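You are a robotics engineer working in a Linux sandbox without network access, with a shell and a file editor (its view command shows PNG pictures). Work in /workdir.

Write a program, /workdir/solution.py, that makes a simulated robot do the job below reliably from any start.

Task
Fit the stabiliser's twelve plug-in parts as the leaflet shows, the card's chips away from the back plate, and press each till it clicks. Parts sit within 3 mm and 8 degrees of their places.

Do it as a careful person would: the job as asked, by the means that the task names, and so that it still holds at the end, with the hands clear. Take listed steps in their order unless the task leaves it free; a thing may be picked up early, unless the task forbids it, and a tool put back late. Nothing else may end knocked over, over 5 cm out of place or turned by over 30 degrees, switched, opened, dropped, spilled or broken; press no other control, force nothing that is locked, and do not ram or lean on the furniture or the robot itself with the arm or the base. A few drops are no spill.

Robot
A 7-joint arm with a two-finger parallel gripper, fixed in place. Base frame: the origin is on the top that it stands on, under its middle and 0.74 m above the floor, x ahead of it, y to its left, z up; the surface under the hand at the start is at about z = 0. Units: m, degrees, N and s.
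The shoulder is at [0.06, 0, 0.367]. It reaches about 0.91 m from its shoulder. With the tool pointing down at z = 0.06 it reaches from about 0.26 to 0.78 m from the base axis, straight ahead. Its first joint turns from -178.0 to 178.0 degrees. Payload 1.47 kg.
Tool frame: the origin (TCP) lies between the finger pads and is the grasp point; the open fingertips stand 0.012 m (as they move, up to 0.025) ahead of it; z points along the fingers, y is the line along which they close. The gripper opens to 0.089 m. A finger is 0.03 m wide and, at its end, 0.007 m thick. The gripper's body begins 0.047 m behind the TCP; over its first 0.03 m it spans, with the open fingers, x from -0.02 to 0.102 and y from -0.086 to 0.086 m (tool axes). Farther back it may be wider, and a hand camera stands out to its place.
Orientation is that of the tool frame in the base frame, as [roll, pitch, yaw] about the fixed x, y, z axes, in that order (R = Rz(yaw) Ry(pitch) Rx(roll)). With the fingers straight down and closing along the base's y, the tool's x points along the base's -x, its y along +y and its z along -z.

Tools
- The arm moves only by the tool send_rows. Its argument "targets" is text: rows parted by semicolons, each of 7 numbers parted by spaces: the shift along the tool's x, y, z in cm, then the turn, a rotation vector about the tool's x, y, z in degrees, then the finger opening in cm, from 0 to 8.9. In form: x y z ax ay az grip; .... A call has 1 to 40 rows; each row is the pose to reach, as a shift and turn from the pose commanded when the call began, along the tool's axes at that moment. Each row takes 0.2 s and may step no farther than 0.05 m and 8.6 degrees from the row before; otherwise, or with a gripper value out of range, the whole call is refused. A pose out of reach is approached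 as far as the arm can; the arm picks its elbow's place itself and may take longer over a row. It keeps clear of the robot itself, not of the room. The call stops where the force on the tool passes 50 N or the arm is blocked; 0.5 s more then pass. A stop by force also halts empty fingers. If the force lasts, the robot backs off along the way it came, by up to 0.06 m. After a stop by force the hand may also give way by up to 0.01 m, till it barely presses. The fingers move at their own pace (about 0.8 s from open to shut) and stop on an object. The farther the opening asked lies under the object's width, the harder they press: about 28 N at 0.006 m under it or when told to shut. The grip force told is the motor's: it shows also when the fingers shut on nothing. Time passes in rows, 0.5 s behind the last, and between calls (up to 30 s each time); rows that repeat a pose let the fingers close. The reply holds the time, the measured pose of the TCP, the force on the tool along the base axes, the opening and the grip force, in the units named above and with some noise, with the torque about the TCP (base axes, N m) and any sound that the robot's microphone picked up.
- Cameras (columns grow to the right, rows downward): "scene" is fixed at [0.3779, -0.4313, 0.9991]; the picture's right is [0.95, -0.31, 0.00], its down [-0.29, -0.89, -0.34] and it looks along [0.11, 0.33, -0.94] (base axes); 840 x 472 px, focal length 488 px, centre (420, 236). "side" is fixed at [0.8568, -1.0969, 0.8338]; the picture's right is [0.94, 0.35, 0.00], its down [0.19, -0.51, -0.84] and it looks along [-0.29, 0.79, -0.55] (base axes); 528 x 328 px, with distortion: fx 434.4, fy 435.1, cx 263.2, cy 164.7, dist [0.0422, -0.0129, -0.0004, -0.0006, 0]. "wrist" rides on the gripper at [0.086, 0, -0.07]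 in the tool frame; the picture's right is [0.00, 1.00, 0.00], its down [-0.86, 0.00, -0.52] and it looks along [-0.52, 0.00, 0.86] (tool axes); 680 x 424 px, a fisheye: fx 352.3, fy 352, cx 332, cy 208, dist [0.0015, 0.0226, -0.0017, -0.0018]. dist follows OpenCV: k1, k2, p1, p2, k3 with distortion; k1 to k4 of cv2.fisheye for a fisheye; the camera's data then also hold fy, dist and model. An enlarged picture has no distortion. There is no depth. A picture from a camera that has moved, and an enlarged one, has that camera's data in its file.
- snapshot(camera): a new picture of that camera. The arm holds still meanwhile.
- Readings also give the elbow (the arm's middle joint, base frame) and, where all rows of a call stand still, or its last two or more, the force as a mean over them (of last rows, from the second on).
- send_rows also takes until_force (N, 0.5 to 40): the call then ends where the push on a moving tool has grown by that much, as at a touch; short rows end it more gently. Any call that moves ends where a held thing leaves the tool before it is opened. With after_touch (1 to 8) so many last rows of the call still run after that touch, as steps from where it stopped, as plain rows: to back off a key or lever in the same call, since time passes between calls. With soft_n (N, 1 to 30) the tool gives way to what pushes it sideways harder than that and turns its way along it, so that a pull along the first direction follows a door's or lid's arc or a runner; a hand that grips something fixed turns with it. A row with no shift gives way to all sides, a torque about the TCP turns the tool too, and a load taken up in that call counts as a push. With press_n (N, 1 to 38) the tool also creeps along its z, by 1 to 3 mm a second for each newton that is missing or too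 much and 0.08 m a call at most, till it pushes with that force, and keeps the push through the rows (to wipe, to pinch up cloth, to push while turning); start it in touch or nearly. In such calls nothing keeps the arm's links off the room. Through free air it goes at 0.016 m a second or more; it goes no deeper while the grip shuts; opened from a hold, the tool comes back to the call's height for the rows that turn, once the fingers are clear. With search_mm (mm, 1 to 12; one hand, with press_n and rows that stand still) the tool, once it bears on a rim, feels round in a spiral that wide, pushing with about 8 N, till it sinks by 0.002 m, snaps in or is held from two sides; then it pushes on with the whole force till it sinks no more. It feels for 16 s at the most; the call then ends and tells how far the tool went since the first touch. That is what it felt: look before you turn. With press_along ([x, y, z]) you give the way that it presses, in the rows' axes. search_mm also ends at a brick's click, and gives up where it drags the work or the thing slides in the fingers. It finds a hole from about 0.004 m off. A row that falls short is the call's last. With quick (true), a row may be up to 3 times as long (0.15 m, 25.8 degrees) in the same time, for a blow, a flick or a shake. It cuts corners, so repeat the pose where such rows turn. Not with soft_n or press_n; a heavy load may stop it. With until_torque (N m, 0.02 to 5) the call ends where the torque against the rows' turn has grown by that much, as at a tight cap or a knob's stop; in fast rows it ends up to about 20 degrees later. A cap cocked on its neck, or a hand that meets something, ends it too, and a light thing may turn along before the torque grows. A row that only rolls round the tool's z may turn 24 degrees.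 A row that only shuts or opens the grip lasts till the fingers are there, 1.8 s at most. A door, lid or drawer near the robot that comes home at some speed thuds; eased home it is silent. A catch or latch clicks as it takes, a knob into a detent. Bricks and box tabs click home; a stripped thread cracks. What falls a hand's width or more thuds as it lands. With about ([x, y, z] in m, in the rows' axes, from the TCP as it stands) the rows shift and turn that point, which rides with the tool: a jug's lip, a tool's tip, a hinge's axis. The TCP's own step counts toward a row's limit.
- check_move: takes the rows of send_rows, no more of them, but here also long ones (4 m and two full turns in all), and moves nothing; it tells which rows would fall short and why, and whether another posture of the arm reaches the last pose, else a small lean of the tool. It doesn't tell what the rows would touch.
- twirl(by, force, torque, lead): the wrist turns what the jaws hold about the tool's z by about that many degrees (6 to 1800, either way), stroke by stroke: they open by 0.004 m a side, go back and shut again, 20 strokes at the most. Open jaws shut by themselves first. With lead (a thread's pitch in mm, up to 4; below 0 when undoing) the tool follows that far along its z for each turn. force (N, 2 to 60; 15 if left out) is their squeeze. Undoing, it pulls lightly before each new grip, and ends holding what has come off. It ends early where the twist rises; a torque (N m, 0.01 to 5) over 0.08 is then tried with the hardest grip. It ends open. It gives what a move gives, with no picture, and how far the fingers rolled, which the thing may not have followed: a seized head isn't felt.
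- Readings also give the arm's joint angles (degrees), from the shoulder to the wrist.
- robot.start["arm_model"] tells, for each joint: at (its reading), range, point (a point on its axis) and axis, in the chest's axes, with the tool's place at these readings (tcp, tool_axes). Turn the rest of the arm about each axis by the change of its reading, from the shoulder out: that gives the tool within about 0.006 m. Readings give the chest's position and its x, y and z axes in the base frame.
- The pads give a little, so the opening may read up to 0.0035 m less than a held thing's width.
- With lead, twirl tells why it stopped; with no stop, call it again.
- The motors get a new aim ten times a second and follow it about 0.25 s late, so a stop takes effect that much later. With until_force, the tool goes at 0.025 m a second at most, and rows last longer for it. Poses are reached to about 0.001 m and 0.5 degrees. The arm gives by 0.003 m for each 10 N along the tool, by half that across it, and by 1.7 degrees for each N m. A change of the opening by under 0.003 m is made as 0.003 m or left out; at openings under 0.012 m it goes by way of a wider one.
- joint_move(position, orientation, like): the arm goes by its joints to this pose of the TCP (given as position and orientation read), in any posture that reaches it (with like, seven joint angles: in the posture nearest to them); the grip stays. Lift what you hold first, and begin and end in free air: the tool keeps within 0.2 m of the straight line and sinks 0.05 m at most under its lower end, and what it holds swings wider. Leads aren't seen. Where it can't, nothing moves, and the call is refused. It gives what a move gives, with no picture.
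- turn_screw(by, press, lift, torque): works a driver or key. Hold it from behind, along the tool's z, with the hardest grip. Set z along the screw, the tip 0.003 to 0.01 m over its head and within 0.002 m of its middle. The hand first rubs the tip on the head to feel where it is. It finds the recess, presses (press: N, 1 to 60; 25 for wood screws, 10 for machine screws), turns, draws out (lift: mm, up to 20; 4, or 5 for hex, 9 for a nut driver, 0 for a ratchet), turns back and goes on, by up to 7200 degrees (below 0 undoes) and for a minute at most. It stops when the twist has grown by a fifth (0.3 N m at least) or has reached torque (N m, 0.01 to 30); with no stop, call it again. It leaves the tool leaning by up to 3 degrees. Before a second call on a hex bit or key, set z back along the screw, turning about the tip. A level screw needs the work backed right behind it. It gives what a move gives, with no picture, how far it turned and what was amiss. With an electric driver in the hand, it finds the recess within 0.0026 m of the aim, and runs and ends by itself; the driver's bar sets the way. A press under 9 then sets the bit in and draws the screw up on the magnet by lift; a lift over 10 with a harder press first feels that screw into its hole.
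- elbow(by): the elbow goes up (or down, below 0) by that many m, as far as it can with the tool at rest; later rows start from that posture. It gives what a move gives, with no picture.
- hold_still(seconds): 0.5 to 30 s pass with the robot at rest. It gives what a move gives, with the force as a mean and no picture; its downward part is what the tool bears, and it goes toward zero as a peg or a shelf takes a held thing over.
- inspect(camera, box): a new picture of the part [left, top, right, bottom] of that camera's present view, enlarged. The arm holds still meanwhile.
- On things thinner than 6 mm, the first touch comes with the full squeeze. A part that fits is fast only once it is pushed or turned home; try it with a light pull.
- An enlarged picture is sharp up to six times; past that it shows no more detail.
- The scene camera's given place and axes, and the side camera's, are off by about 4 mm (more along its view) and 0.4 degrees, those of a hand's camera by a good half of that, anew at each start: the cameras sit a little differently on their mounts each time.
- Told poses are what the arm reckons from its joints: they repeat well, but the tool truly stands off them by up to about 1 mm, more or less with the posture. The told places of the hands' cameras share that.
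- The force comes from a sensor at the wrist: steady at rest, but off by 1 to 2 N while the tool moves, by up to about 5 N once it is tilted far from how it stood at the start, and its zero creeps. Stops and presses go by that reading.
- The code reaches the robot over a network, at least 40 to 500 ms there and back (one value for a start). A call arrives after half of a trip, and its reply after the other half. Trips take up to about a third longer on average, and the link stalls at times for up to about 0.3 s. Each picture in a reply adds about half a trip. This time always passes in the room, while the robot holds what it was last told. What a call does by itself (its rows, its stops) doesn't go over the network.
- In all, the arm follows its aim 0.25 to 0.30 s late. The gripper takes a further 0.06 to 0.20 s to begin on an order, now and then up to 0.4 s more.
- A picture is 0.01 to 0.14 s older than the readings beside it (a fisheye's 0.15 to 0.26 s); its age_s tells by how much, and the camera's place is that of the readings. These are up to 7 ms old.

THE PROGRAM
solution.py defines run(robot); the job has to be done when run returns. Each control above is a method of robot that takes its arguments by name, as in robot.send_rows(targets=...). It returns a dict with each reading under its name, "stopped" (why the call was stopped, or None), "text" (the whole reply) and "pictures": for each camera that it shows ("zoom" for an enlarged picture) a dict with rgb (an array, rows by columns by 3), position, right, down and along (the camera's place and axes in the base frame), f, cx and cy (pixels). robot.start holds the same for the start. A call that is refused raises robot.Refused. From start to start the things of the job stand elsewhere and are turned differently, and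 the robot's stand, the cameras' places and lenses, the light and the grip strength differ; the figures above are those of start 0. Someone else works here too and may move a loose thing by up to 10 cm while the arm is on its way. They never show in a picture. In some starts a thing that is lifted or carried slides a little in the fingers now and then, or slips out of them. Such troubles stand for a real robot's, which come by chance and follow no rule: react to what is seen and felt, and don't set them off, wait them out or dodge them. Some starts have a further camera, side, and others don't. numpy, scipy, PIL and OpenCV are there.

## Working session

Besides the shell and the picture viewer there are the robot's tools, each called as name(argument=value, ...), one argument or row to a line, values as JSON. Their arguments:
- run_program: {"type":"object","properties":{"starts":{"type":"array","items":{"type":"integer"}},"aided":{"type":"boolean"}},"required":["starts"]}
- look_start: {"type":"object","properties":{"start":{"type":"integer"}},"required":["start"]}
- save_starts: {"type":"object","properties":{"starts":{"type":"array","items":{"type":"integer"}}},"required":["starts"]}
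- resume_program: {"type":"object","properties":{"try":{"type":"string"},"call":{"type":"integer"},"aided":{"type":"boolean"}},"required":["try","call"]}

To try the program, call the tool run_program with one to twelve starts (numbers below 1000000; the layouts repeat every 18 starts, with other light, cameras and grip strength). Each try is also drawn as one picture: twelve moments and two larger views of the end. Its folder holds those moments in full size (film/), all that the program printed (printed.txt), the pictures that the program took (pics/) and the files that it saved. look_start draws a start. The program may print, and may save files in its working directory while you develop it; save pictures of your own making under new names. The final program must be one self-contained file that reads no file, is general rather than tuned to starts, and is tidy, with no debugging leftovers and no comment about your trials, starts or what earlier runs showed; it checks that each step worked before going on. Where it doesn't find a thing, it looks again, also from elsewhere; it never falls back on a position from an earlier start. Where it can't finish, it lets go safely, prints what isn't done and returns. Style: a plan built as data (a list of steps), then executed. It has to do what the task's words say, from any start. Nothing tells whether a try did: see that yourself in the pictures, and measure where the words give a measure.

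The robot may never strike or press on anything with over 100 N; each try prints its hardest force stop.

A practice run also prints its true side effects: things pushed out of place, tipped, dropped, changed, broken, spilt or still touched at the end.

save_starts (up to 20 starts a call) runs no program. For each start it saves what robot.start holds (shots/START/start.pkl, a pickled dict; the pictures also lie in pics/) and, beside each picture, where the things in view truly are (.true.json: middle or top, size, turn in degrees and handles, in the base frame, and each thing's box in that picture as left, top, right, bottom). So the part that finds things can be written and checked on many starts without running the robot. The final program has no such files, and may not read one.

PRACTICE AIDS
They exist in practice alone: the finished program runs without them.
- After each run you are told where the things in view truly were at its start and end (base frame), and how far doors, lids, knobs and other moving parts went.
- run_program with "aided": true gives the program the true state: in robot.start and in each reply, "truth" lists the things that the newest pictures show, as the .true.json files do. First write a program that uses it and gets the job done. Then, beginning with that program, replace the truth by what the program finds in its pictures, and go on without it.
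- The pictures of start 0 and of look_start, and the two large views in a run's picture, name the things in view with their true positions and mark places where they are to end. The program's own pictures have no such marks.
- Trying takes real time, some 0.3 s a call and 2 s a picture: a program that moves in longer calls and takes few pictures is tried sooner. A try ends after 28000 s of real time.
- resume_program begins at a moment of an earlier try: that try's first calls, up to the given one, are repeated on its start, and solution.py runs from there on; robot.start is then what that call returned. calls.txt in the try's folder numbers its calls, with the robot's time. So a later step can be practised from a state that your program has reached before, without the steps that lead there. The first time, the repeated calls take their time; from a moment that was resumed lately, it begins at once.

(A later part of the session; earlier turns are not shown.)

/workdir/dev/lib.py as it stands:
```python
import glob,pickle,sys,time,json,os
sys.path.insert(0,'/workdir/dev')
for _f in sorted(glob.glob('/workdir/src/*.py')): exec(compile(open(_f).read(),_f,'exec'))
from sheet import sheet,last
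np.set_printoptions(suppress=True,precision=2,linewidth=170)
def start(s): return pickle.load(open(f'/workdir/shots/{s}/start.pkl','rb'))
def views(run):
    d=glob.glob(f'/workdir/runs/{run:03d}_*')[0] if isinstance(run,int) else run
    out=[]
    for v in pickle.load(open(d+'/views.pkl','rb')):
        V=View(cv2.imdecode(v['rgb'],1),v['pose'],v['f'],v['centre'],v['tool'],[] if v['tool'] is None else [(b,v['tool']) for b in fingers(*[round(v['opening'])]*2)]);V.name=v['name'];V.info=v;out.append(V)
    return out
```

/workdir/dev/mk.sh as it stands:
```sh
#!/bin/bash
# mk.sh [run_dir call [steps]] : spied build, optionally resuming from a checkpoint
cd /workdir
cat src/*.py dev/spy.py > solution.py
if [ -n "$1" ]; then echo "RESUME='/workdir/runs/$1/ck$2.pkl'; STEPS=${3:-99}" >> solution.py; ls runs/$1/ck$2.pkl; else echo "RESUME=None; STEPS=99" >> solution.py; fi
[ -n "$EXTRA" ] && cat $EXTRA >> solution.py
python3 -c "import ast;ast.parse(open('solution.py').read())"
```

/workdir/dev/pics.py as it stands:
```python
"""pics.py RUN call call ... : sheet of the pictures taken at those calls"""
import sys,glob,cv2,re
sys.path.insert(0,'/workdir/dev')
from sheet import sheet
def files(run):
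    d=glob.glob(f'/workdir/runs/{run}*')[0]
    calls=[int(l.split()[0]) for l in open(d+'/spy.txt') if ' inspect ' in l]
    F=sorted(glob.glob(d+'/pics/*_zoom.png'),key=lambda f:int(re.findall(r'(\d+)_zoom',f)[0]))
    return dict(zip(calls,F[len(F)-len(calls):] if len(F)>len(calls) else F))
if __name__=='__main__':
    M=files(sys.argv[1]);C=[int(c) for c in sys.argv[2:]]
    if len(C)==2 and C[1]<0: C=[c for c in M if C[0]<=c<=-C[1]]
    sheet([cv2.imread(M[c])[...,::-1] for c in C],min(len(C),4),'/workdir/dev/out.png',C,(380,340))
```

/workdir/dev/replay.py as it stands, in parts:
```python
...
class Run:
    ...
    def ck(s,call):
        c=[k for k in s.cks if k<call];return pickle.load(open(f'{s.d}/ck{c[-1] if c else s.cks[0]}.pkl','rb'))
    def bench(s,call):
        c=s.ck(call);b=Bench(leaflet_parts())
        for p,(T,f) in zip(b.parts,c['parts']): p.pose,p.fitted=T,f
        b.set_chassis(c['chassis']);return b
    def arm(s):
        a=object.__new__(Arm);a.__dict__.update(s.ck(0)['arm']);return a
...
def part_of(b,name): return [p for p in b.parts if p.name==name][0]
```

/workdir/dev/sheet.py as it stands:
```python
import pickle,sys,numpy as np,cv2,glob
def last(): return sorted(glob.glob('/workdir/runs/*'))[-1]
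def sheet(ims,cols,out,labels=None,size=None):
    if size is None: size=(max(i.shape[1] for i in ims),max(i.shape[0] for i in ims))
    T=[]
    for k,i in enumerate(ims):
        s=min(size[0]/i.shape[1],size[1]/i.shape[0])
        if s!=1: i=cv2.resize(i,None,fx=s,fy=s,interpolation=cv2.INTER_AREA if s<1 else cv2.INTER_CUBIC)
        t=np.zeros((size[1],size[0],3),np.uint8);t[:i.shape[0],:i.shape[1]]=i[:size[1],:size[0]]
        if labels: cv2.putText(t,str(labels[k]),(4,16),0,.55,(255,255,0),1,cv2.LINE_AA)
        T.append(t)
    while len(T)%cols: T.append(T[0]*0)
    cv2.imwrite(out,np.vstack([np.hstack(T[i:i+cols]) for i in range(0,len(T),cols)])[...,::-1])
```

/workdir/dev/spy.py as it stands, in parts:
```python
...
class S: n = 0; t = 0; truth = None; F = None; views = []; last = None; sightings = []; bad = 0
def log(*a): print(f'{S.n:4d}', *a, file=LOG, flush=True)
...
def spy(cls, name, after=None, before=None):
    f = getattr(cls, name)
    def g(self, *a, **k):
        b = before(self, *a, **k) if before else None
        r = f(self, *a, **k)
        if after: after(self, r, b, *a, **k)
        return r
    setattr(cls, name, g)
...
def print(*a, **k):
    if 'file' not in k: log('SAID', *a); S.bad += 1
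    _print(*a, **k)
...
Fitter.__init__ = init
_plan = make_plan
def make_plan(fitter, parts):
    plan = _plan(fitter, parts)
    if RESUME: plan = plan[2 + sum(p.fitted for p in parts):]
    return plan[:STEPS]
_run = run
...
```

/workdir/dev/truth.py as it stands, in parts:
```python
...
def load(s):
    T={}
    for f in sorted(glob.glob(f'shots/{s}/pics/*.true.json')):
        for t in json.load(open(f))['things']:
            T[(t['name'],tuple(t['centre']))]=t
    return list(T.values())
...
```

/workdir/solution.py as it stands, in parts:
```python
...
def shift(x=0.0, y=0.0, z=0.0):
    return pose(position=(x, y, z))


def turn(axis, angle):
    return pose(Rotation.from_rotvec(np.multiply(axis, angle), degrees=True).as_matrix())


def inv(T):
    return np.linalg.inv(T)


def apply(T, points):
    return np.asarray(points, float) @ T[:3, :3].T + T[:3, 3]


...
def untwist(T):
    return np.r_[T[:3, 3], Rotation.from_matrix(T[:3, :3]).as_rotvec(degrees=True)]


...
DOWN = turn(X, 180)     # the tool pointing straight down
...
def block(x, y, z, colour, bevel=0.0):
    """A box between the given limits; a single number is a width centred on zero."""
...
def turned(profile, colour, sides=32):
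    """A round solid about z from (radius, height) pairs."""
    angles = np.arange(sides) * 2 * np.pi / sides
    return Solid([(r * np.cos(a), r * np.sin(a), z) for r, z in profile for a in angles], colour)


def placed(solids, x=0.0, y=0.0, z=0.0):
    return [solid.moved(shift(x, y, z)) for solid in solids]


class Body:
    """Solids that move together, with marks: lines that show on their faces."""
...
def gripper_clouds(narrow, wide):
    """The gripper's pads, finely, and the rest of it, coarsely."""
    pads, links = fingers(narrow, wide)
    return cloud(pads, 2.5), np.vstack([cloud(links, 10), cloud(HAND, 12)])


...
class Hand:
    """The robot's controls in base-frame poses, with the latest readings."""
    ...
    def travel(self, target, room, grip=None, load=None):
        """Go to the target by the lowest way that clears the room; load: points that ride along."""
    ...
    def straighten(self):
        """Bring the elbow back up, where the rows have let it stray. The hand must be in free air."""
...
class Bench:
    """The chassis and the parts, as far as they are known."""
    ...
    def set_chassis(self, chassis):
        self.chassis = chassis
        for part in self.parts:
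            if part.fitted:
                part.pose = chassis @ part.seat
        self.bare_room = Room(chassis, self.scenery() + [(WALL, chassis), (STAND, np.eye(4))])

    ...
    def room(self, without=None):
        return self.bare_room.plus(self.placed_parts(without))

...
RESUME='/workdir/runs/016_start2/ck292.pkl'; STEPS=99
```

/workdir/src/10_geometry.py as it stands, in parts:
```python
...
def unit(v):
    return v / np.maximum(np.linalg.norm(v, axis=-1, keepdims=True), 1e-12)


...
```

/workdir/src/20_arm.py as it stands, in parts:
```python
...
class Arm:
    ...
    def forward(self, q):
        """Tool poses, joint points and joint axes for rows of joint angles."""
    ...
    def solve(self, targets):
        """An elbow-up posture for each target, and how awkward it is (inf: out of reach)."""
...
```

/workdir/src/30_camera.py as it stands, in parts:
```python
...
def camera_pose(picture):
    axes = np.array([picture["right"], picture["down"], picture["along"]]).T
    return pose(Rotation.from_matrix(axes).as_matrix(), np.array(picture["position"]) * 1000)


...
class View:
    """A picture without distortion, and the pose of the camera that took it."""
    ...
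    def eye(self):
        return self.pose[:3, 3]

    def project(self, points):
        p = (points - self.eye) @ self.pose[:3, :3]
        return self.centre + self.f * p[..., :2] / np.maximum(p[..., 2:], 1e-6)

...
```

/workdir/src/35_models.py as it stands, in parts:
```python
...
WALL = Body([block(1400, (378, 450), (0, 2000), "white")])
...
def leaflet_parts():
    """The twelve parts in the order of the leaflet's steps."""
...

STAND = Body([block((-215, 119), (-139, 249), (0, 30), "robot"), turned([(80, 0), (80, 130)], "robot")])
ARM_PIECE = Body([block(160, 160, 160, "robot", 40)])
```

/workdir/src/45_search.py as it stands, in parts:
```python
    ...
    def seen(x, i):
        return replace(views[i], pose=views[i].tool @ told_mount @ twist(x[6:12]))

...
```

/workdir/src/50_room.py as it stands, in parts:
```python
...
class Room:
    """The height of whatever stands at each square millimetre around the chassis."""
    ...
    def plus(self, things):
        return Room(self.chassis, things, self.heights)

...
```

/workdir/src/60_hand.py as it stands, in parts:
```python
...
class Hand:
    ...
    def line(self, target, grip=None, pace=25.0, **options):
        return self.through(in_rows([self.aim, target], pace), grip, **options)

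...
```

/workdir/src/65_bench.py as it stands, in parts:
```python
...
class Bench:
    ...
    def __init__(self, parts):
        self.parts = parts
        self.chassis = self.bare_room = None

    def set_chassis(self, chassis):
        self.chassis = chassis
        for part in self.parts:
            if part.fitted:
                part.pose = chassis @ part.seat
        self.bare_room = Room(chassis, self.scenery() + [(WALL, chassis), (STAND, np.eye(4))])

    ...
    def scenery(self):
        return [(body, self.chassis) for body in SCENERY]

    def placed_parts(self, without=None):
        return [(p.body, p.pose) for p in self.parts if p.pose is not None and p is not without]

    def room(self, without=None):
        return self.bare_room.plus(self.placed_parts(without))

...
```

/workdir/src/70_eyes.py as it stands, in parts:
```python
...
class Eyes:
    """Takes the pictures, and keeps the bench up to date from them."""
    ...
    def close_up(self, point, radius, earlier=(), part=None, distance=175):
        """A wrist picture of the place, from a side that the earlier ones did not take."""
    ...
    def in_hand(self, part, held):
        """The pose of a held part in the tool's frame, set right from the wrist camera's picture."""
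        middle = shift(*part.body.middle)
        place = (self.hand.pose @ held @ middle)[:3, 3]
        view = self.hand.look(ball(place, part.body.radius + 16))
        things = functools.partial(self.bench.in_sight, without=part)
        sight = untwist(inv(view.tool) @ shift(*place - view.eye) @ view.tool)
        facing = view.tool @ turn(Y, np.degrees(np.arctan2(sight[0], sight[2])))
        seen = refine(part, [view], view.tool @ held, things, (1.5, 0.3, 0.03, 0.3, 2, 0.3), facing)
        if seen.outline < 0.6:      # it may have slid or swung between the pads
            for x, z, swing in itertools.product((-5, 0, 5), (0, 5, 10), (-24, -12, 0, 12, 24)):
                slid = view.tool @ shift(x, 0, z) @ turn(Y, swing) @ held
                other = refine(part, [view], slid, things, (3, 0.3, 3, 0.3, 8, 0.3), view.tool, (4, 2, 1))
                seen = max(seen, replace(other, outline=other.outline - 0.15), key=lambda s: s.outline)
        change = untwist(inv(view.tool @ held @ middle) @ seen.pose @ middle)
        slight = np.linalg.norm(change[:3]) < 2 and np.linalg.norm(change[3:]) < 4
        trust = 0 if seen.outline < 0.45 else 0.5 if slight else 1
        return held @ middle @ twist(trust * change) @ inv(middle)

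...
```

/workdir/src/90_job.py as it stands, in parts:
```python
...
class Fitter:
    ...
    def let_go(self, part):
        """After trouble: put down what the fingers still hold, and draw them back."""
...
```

```bash
cd /workdir; head -120 runs/020*/log.txt | cut -c1-190
```

```text
 292 FRONT FUSE real 0
 299  study True ['0.81/1.10/0.85', '0.69/0.99/0.62'] at [-255.2  -31.6   22.9] up [ 0  0 10] truth-est [-0.1  1.   0.2]
 299  move seat cost 5.4 w 37.8 16 16 lean 0 0 tip [ 0. -0.  1.]
 303  glance 0.65 [-0.2 -0.5 -0. ]
 311  picked 38.1 27N
 314  in hand 0.54 [ 0.2  0.7 -0.7] -0.0 0.72 [-2.1  0.2  2. ] -6.7 used [-3.4 -0.3  1.8] truth-est [-0.  -1.8  1.9]
 315  socket [-0.8 -0.3 -0.3  0.  -0.  -0. ]
 320    *  F=[0.3, 0.0, 0.5] w=38.1/26.7 snap sank [0.0008, -0.0001, -0.0035]
 320  release; off seat [-0.8  1.7 -1.6] [0.3 0.  0.5]
 324  seated True 0.67 [-1.3  0.2 -1.3  0.  -0.3  0.3] truth-est [-0.8  0.8  0.4]
 324 FUSE COVER real 41
 325    *  F=[0.4, 0.8, 0.0] w=88.7/0.1  stopped in row 10: the arm was blocked (arm near the robot's body) 
 325 SAID fuse cover: the arm was stopped on its way: stopped in row 10: the arm was blocked (arm near the robot's body); the commanded pose is now the measured one
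 327 FUSE COVER real 43
 328 SAID fuse cover: the arm fell short of its aim
 330 FUSE COVER real 45
 331 SAID fuse cover: the arm fell short of its aim
 333 FUSE COVER real 46
 334 SAID fuse cover: the arm fell short of its aim
 335 dev limit
 335 END real 46
```

```bash
cd /workdir; sed -n '30,45p' runs/020*/spy.txt | cut -c1-170; cat > dev/t16.py <<'EOF'
from replay import *
R=Run('020');A=R.arm();c=R.ck(325);b=R.bench(325)
class H: pass
h=H();h.arm=A;h.mount=c['told']@c['err']['wrist'];h.joints=A.solve(c['aim'][None])[0][0];print(h.joints)
e=Eyes(h,b);p=part_of(b,'fuse cover')
def stand(tool,room):
    q,s=A.solve(tool[None]);print(tool.round(2),q,s);T,P,ax=A.forward(q);print(P[0].round());raise SystemExit
e.stand=stand;e.close_up(p.place,50,[],p)
EOF
timeout 100 python3 -u dev/t16.py
```

```text
322 send_rows 5 {} t=540.7 p=[317.8 250.4 106.3] F=[-0.1, 0.7, -0.1] w=54.1/0.1   
323 hold_still  {'seconds': 0.5} t=541.8 p=[317.8 250.2 105.9] F=[-0.1, 0.5, -0.3] w=54.1/0.1   
324 inspect {'camera': 'wrist', 'box': [258, 151, 397, 276]}
325 send_rows 11 {} t=544.5 p=[149.  267.3  98.3] F=[0.4, 0.8, 0.0] w=88.7/0.1  stopped in row 10: the arm was blocked (arm near the robot's body) 
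326 send_rows 2 {} t=545.5 p=[149.4 267.3  98.3] F=[0.1, 0.8, 0.2] w=88.7/0.0   
327 send_rows 2 {} t=546.5 p=[149.4 267.1 110.3] F=[0.1, 0.7, 0.0] w=88.7/0.0   
328 send_rows 4 {} t=547.5 p=[144.4 266.  109. ] F=[0.1, 0.7, 0.2] w=88.7/0.1   
329 send_rows 2 {} t=548.5 p=[144.6 266.1 109. ] F=[0.2, 0.6, 0.0] w=88.7/0.1   
330 send_rows 2 {} t=549.5 p=[144.5 266.1 118.2] F=[0.0, 0.8, 0.1] w=88.7/0.1   
331 send_rows 3 {} t=550.6 p=[134.6 264.6 110.4] F=[0.2, 0.8, 0.3] w=88.7/0.1   
332 send_rows 2 {} t=551.6 p=[134.7 264.6 110.5] F=[0.2, 0.7, 0.4] w=88.7/0.0   
333 send_rows 1 {} t=552.5 p=[134.6 264.2 120.2] F=[0.2, 0.7, 0.0] w=88.7/0.0   
334 send_rows 3 {} t=553.6 p=[127.8 263.3 112.6] F=[0.1, 0.7, 0.5] w=88.7/0.1   
[ 45.42  10.17  -0.09 147.68  -9.73  27.11 143.38]
[[  0.8   -0.5    0.32 117.9 ]
 [ -0.46  -0.87  -0.19 261.12]
 [  0.37   0.    -0.93 100.28]
 [  0.     0.     0.     1.  ]] [[ 87.67   2.93  -0.64 159.47 -36.97  33.64 150.88]] [0.46]
[[ 60.  -0. 367.]
 [ 60.  -0. 367.]
 [ 60.  15. 660.]
 [ 63.  67. 657.]
 [ 73. 245. 354.]
 [ 73. 245. 354.]
 [ 69. 289. 239.]]
```

View /workdir/runs/020_start2/film.png

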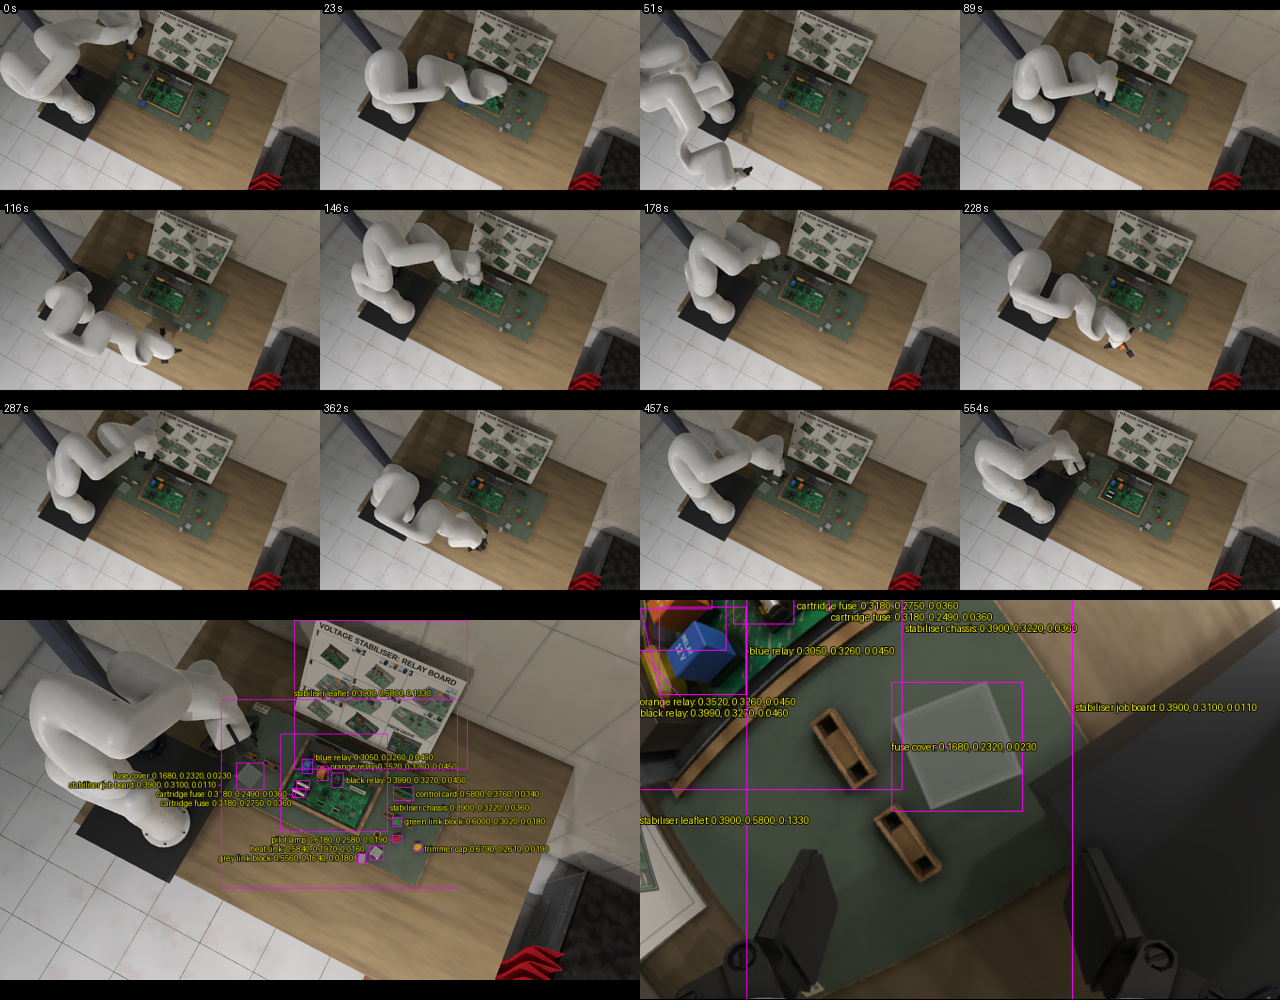

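```bash
cd /workdir; cat > dev/t17.py <<'EOF'
from lib import *
ims=[];lab=[]
MAST=eval(sys.argv[1]) if len(sys.argv)>1 else None
for s,cam in ((7,'scene'),(10,'scene'),(12,'scene'),(13,'scene'),(2,'scene'),(17,'scene'),(0,'side'),(2,'side'),(6,'side'),(7,'side'),(12,'side'),(10,'side')):
    P=start(s)['pictures']
    if cam not in P: continue
    p=P[cam];v=View(p['rgb'],camera_pose(p),p['f'],np.array([p['cx'],p['cy']]));im=np.clip((p['rgb']/255.)**.6*255,0,255).astype('u1');k=2
    im=cv2.resize(im,None,fx=k,fy=k,interpolation=cv2.INTER_CUBIC)
    def L(a,b,c): cv2.line(im,*[tuple(((v.project(np.array(q,float))+.5)*k).astype(int).tolist()) for q in (a,b)],c,1,cv2.LINE_AA)
    if MAST is None:
        for x in range(-200,101,100): L((x,-100,30),(x,250,30),(255,255,0) if x else (255,0,0))
        for y in range(-100,251,100): L((-200,y,30),(100,y,30),(0,255,255) if y else (255,0,0))
    else:
        x,y,r=MAST;d=unit(np.cross(Z,np.array([x,y,0])-v.eye))*r
        for sg in (-1,1): L(np.array([x,y,30])+sg*d,np.array([x,y,600])+sg*d,(255,255,0))
    c=((v.project(np.array([0,150,130.]))+.5)*k).astype(int);c=np.clip(c,(250,220),(im.shape[1]-250,im.shape[0]-220))
    ims.append(im[c[1]-220:c[1]+220,c[0]-250:c[0]+250]);lab.append(f'{s}{cam}')
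sheet(ims,4,'/workdir/dev/out.png',lab,(420,370))
EOF
timeout 100 python3 -u dev/t17.py
```

```text
(no output)
```

View /workdir/dev/out.png

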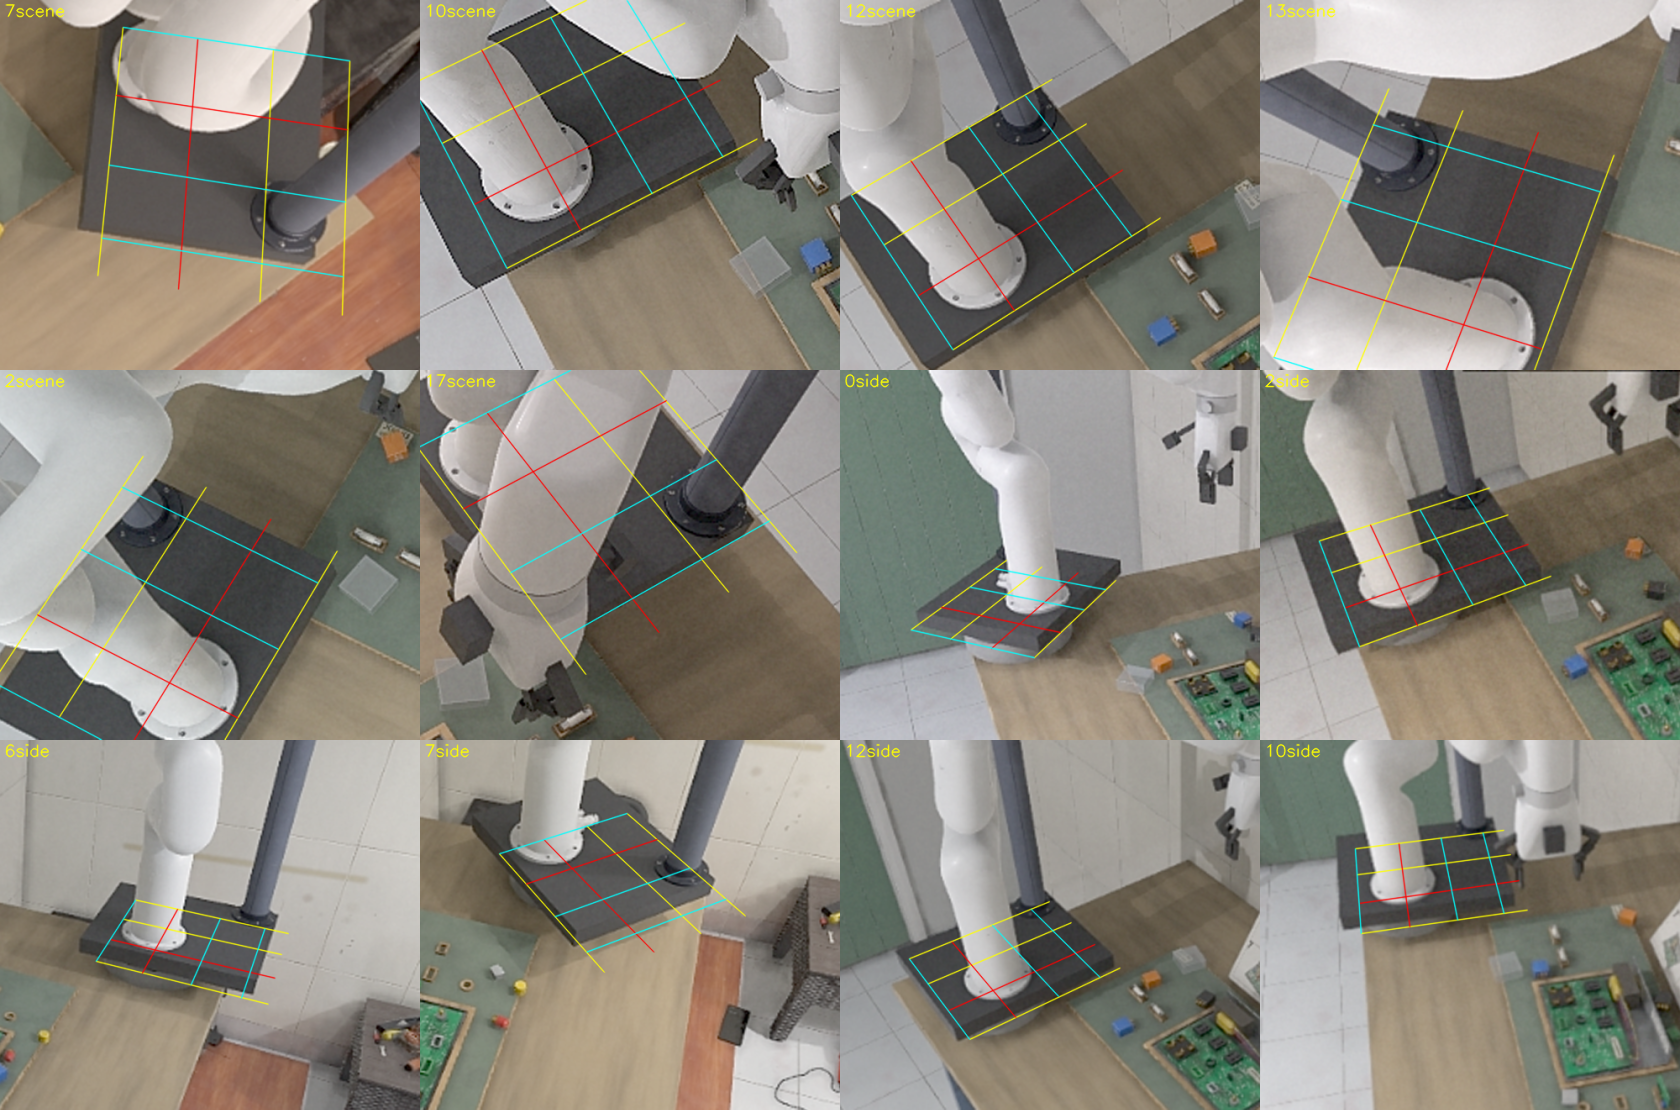

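```bash
cd /workdir; sed -i 's/for x in range(-200,101,100): L((x,-100,30),(x,250,30)/for x in range(-150,151,50): L((x,-150,100),(x,250,100)/; s/for y in range(-100,251,100): L((-200,y,30),(100,y,30)/for y in range(-150,251,50): L((-150,y,100),(150,y,100)/; s/\[0,150,130.\]/[20,60,100.]/; s/(7,.scene.),(10,.scene.),(12,.scene.),(13,.scene.),(2,.scene.),(17,.scene.),(0,.side.),(2,.side.),(6,.side.),(7,.side.),(12,.side.),(10,.side.)/(7,"scene"),(12,"scene"),(2,"scene"),(0,"side"),(6,"side"),(7,"side")/; s/sheet(ims,4,\(.*\),(420,370))/sheet(ims,3,\1,(500,440))/' dev/t17.py; timeout 100 python3 -u dev/t17.py
```

```text
(no output)
```

View /workdir/dev/out.png

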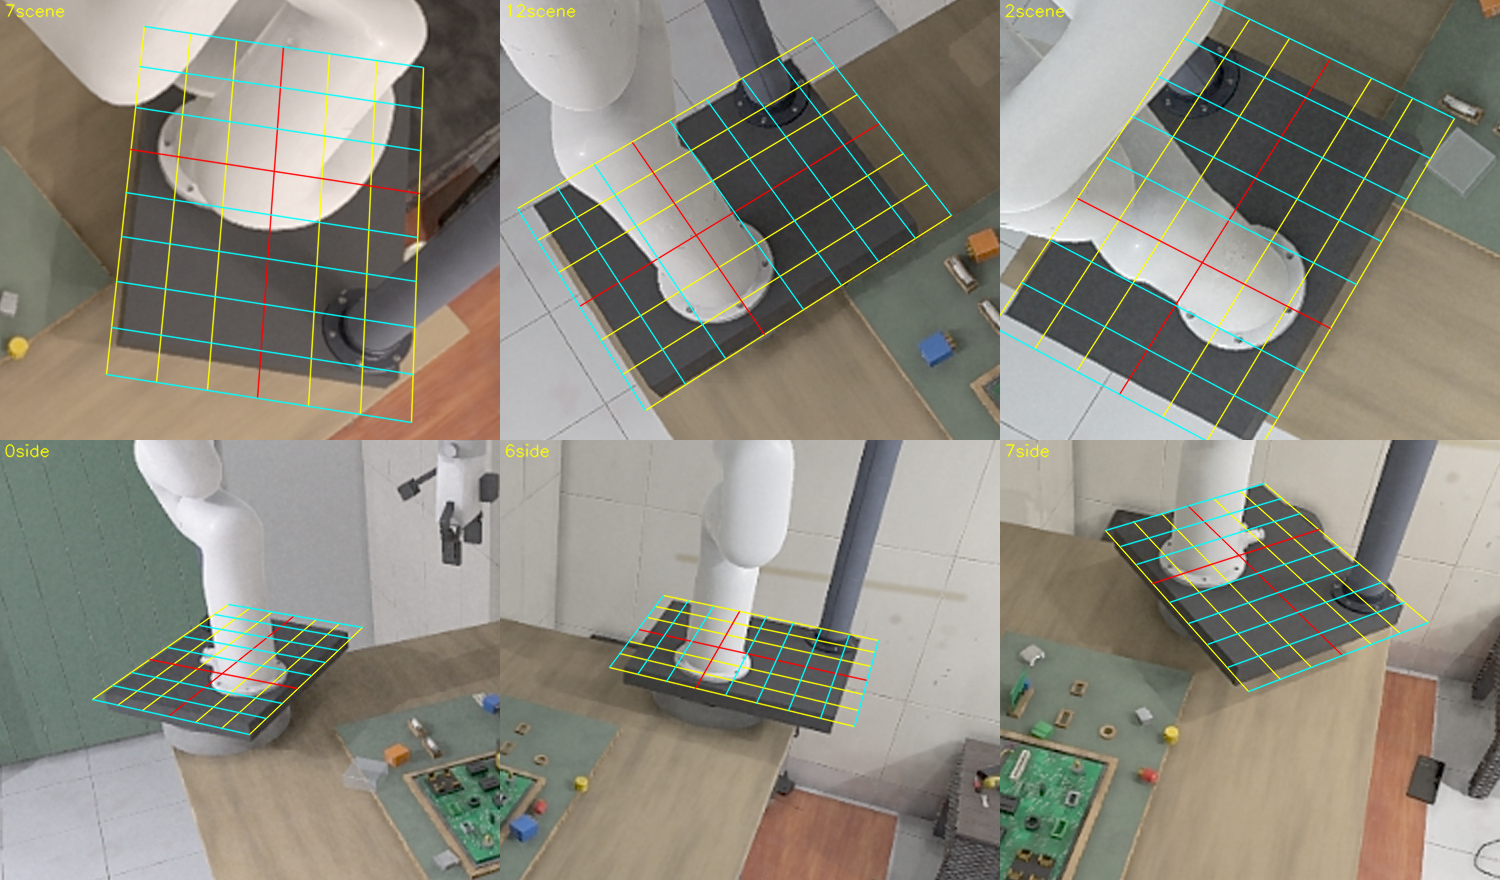

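```bash
cd /workdir; python3 - <<'EOF'
p='src/35_models.py';s=open(p).read()
old=s[s.index("STAND = Body("):s.index("ARM_PIECE =")]
new='''STAND = Body([block((-140, 130), (-130, 218), (60, 100), "robot"), turned([(110, 0), (110, 60)], "robot"),
              *placed([turned([(65, 100), (65, 420)], "robot")], 60, 0),
              *placed([turned([(28, 100), (28, 1000)], "robot")], -103, 163)])
'''
open(p,'w').write(s.replace(old,new))
EOF
cat $(ls src/*.py | grep -v 99_) > solution.py; cat >> solution.py <<'EOF'
def run(robot):
    import pickle,signal;signal.alarm(200)
    np.set_printoptions(suppress=True,precision=0,linewidth=170)
    c=pickle.load(open('/workdir/runs/015_start2/ck41.pkl','rb'));robot.start=dict(robot.start,pictures=c['lenses'])
    h=Hand(robot);f=open('log.txt','w');b=Bench(leaflet_parts());b.set_chassis(c['chassis'])
    first=True
    for yaw,z,op in ((0,45,70),(0,90,70),(0,130,70),(90,45,70),(90,90,70),(90,90,20),(180,45,70),(45,45,70),(-12,45,70)):
        P=lambda x:shift(x,200,z)@turn(Z,yaw)@DOWN
        h.travel(shift(z=130-z)@P(300),b.room(),op);h.straighten()
        def ok(x):
            rows=';'.join(' '.join('%.3f'%v for v in untwist(inv(h.aim)@T)*[.1,.1,.1,1,1,1])+' %.1f'%(op/10) for T in (P(300),P(x)))
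            return robot.check_move(targets=rows)
        if first: print(ok(290),ok(130),file=f,flush=True);first=False
        good=ok(299)['text'];lo,hi=120,299
        for k in range(6):
            m=(lo+hi)/2
            t=ok(m)['text']
            if t[:12]==good[:12]: hi=m
            else: lo=m;why=t
        pads,rest=(apply(P(hi),p) for p in gripper_clouds(op,op))
        d=lambda p:np.linalg.norm(p-np.clip(p,(-140,-130,60),(130,218,100)),axis=1).min().round()
        print(yaw,z,op,'x',hi,'pads',d(pads),'rest',d(rest),why[:100],file=f,flush=True)
EOF
```

```text
(no output)
```

resume_program(
  try="015_start2",
  call=41,
)

```text
start 2: the program ran to its end; ended at 97 s after 84 calls; force stops 0; side effects: none; picture: runs/021_start2/film.png
truly, at the start (base frame, m): blue relay middle [0.302, 0.194, 0.022], turned -152.0 degrees; orange relay middle [0.1, 0.424, 0.022], turned 120.0 degrees; black relay middle [0.213, 0.398, 0.022], turned 171.0 degrees; cartridge fuse middle [0.205, 0.29, 0.023], turned 0.0 degrees; cartridge fuse middle [0.135, 0.29, 0.023], turned 0.0 degrees; fuse cover middle [0.168, 0.232, 0.023], turned 168.0 degrees; control card middle [0.58, 0.376, 0.034], turned 0.0 degrees; green link block middle [0.6, 0.302, 0.018], turned -71.0 degrees; grey link block middle [0.556, 0.164, 0.018], turned -160.0 degrees; pilot lamp middle [0.621, 0.256, 0.019], turned 67.0 degrees; heat sink middle [0.584, 0.197, 0.016], turned -9.0 degrees; trimmer cap middle [0.679, 0.261, 0.019], turned -149.0 degrees; stabiliser chassis middle [0.39, 0.322, 0.036], turned 0.0 degrees; stabiliser leaflet middle [0.39, 0.58, 0.133], turned 0.0 degrees; stabiliser job board middle [0.39, 0.31, 0.011], turned 0.0 degrees
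truly, at the end (base frame, m): blue relay middle [0.302, 0.194, 0.022], turned -152.0 degrees; orange relay middle [0.1, 0.424, 0.022], turned 120.0 degrees; black relay middle [0.213, 0.398, 0.022], turned 171.0 degrees; cartridge fuse middle [0.205, 0.29, 0.023], turned 0.0 degrees; cartridge fuse middle [0.135, 0.29, 0.023], turned 0.0 degrees; fuse cover middle [0.168, 0.232, 0.023], turned 168.0 degrees; control card middle [0.58, 0.376, 0.034], turned 0.0 degrees; green link block middle [0.6, 0.302, 0.018], turned -71.0 degrees; grey link block middle [0.556, 0.164, 0.018], turned -160.0 degrees; pilot lamp middle [0.621, 0.256, 0.019], turned 67.0 degrees; heat sink middle [0.584, 0.197, 0.016], turned -9.0 degrees; trimmer cap middle [0.679, 0.261, 0.019], turned -149.0 degrees; stabiliser chassis middle [0.39, 0.322, 0.036], turned 0.0 degrees; stabiliser job board middle [0.39, 0.31, 0.011], turned 0.0 degrees; stabiliser leaflet middle [0.39, 0.58, 0.133], turned 0.0 degrees
```

```bash
cd /workdir; cat runs/021*/log.txt
```

```text
{'stopped': None, 'text': 'every row is in reach', 'every row is in reach': '', 'pictures': {}} {'stopped': None, 'text': "would fall short: row 2 (row 2: the arm would meet the robot's body; short by 0.031 m and 0.0 degrees; no clear posture reaches the last pose from here)", 'would fall short': "row 2 (row 2: the arm would meet the robot's body; short by 0.031 m and 0.0 degrees; no clear posture reaches the last pose from here)", 'pictures': {}}
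0 45 70 x 159.15625 pads 14.0 rest 9.0 would fall short: row 2 (row 2: the arm would meet the robot's body; short by 0.005 m and 0.0 degree
0 90 70 x 153.5625 pads 9.0 rest 11.0 would fall short: row 2 (row 2: the arm would meet the robot's body; short by 0.005 m and 0.0 degree
0 130 70 x 122.796875 pads 11.0 rest 49.0 would fall short: row 2 (row 2: the arm would meet the robot's body; short by 0.005 m and 0.0 degree
90 45 70 x 217.890625 pads 40.0 rest 11.0 would fall short: row 2 (row 2: the arm would meet the robot's body; short by 0.004 m and 0.0 degree
90 90 70 x 187.125 pads 9.0 rest 9.0 would fall short: row 2 (row 2: the arm would meet the robot's body; short by 0.004 m and 0.0 degree
90 90 20 x 161.953125 pads 9.0 rest 3.0 would fall short: row 2 (row 2: the arm would meet the robot's body; short by 0.005 m and 0.0 degree
180 45 70 x 164.75 pads 20.0 rest 0.0 would fall short: row 2 (row 2: the arm would meet the robot's body; short by 0.006 m and 0.0 degree
45 45 70 x 181.53125 pads 11.0 rest 5.0 would fall short: row 2 (row 2: the arm would meet the robot's body; short by 0.004 m and 0.0 degree
-12 45 70 x 164.75 pads 11.0 rest 2.0 would fall short: row 2 (row 2: the arm would meet the robot's body; short by 0.006 m and 0.0 degree
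```

```bash
cd /workdir; python3 - <<'EOF'
p='src/35_models.py';s=open(p).read()
old=s[s.index("STAND = Body("):s.index("ARM_PIECE =")]
new='''STAND = Body([block((-150, 140), (-140, 228), (60, 112), "robot"),     # with the berth that the arm gives it
              *placed([turned([(75, 100), (75, 420)], "robot")], 60, 0),
              *placed([turned([(38, 100), (38, 1000)], "robot")], -103, 163)])
'''
open(p,'w').write(s.replace(old,new))
p='src/65_bench.py';s=open(p).read()
s=s.replace("self.bare_room = Room(chassis, self.scenery() + [(WALL, chassis), (STAND, np.eye(4))])","self.bare_room = Room(chassis, self.scenery())\n        self.walled_room = self.bare_room.plus([(WALL, chassis), (STAND, np.eye(4))])")
s=s.replace("return self.bare_room.plus(self.placed_parts(without))","return self.walled_room.plus(self.placed_parts(without))").replace("self.chassis = self.bare_room = None","self.chassis = self.bare_room = self.walled_room = None")
open(p,'w').write(s)
p='src/70_eyes.py';s=open(p).read()
s=s.replace("if seen.outline < 0.6:      # it may","if seen.outline < 0.5:      # it may").replace("other.outline - 0.15","other.outline - 0.2")
open(p,'w').write(s)
p='dev/spy.py';s=open(p).read()
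s=s.replace("    if RESUME: plan = plan[2 + sum(p.fitted for p in parts):]\n","    if ONLY: plan = plan[:2] + [plan[2 + i] for i in ONLY] + plan[14:]\n    if RESUME: plan = [s for s in plan[2:] if not any(p.fitted and p.name in s[0] for p in parts)]\n    if ONLY: plan = [(n, lenient(a)) for n, a in plan]\n")
s=s.replace("_plan = make_plan\n","""ONLY = None
def lenient(action):
    def f():
        try: action()
        except RuntimeError as e:
            if time.time() - S.t > 1200: raise
            log('GAVE UP'); S.bad = 0; S.F.let_go(action.args[0])
    return f
_plan = make_plan
""")
open(p,'w').write(s)
EOF
echo "ONLY=[5,6,7,8,9,10,11]; LIMIT=2" > /tmp/x.py; EXTRA=/tmp/x.py dev/mk.sh
```

```text
(no output)
```

run_program(
  starts=[2,5],
  aided=true,
)

```text
start 2: the program ran to its end; ended at 814 s after 499 calls; force stops 0; side effects: none; picture: runs/022_start2/film.png
truly, at the start (base frame, m): blue relay middle [0.302, 0.194, 0.022], turned -152.0 degrees; orange relay middle [0.1, 0.424, 0.022], turned 120.0 degrees; black relay middle [0.213, 0.398, 0.022], turned 171.0 degrees; cartridge fuse middle [0.205, 0.29, 0.023], turned 0.0 degrees; cartridge fuse middle [0.135, 0.29, 0.023], turned 0.0 degrees; fuse cover middle [0.168, 0.232, 0.023], turned 168.0 degrees; control card middle [0.58, 0.376, 0.034], turned 0.0 degrees; green link block middle [0.6, 0.302, 0.018], turned -71.0 degrees; grey link block middle [0.556, 0.164, 0.018], turned -160.0 degrees; pilot lamp middle [0.621, 0.256, 0.019], turned 67.0 degrees; heat sink middle [0.584, 0.197, 0.016], turned -9.0 degrees; trimmer cap middle [0.679, 0.261, 0.019], turned -149.0 degrees; stabiliser chassis middle [0.39, 0.322, 0.036], turned 0.0 degrees; stabiliser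 leaflet middle [0.39, 0.58, 0.133], turned 0.0 degrees; stabiliser job board middle [0.39, 0.31, 0.011], turned 0.0 degrees
truly, at the end (base frame, m): blue relay middle [0.302, 0.194, 0.022], turned -161.0 degrees; orange relay middle [0.101, 0.424, 0.022], turned 120.0 degrees; black relay middle [0.213, 0.398, 0.022], turned 169.0 degrees; cartridge fuse middle [0.205, 0.29, 0.023], turned 0.0 degrees; cartridge fuse middle [0.135, 0.29, 0.023], turned 0.0 degrees; fuse cover middle [0.319, 0.262, 0.035], turned -89.0 degrees; control card middle [0.463, 0.329, 0.046], turned -1.0 degrees; green link block middle [0.386, 0.25, 0.035], turned -1.0 degrees; grey link block middle [0.433, 0.25, 0.035], turned 180.0 degrees; pilot lamp middle [0.383, 0.285, 0.036], turned 106.0 degrees; heat sink middle [0.433, 0.29, 0.036], turned -180.0 degrees; trimmer cap middle [0.481, 0.26, 0.041], turned 154.0 degrees
green link block: the arm fell short of its aim
green link block: the arm fell short of its aim
green link block: the arm fell short of its aim
grey link block: the arm does not reach there
All twelve parts are fitted.

start 5: the program ran to its end; ended at 1101 s after 544 calls; force stops 0; side effects: none; picture: runs/022_start5/film.png
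truly, at the start (base frame, m): blue relay middle [0.246, 0.366, 0.022], turned 41.0 degrees; orange relay middle [0.26, 0.301, 0.022], turned 145.0 degrees; black relay middle [0.326, 0.356, 0.022], turned 85.0 degrees; cartridge fuse middle [0.305, 0.24, 0.023], turned 0.0 degrees; cartridge fuse middle [0.235, 0.24, 0.023], turned 0.0 degrees; fuse cover middle [0.275, 0.15, 0.023], turned -93.0 degrees; control card middle [0.68, 0.326, 0.034], turned 0.0 degrees; green link block middle [0.7, 0.377, 0.018], turned -158.0 degrees; grey link block middle [0.508, 0.152, 0.018], turned 72.0 degrees; pilot lamp middle [0.568, 0.125, 0.019], turned 26.0 degrees; heat sink middle [0.617, 0.147, 0.016], turned -163.0 degrees; trimmer cap middle [0.726, 0.294, 0.019], turned -76.0 degrees; stabiliser leaflet middle [0.49, 0.53, 0.133], turned 0.0 degrees
truly, at the end (base frame, m): blue relay middle [0.246, 0.366, 0.022], turned 42.0 degrees; orange relay middle [0.26, 0.3, 0.022], turned 145.0 degrees; black relay middle [0.327, 0.356, 0.022], turned 86.0 degrees; cartridge fuse middle [0.305, 0.24, 0.023], turned 0.0 degrees; cartridge fuse middle [0.235, 0.24, 0.023], turned 0.0 degrees; fuse cover middle [0.418, 0.212, 0.035], turned -179.0 degrees; control card middle [0.563, 0.28, 0.047], turned 0.0 degrees; green link block middle [0.485, 0.2, 0.035], turned -180.0 degrees; grey link block middle [0.532, 0.2, 0.035], turned 180.0 degrees; pilot lamp middle [0.482, 0.235, 0.036], turned 27.0 degrees; heat sink middle [0.489, 0.023, 0.005], turned -107.0 degrees; trimmer cap middle [0.58, 0.21, 0.041], turned -133.0 degrees
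fuse cover: the arm fell short of its aim
control card: the fingers did not close on it
grey link block: the arm does not reach there
heat sink: the arm does not reach there
heat sink: the arm does not reach there
heat sink: the arm does not reach there
All twelve parts are fitted.
```

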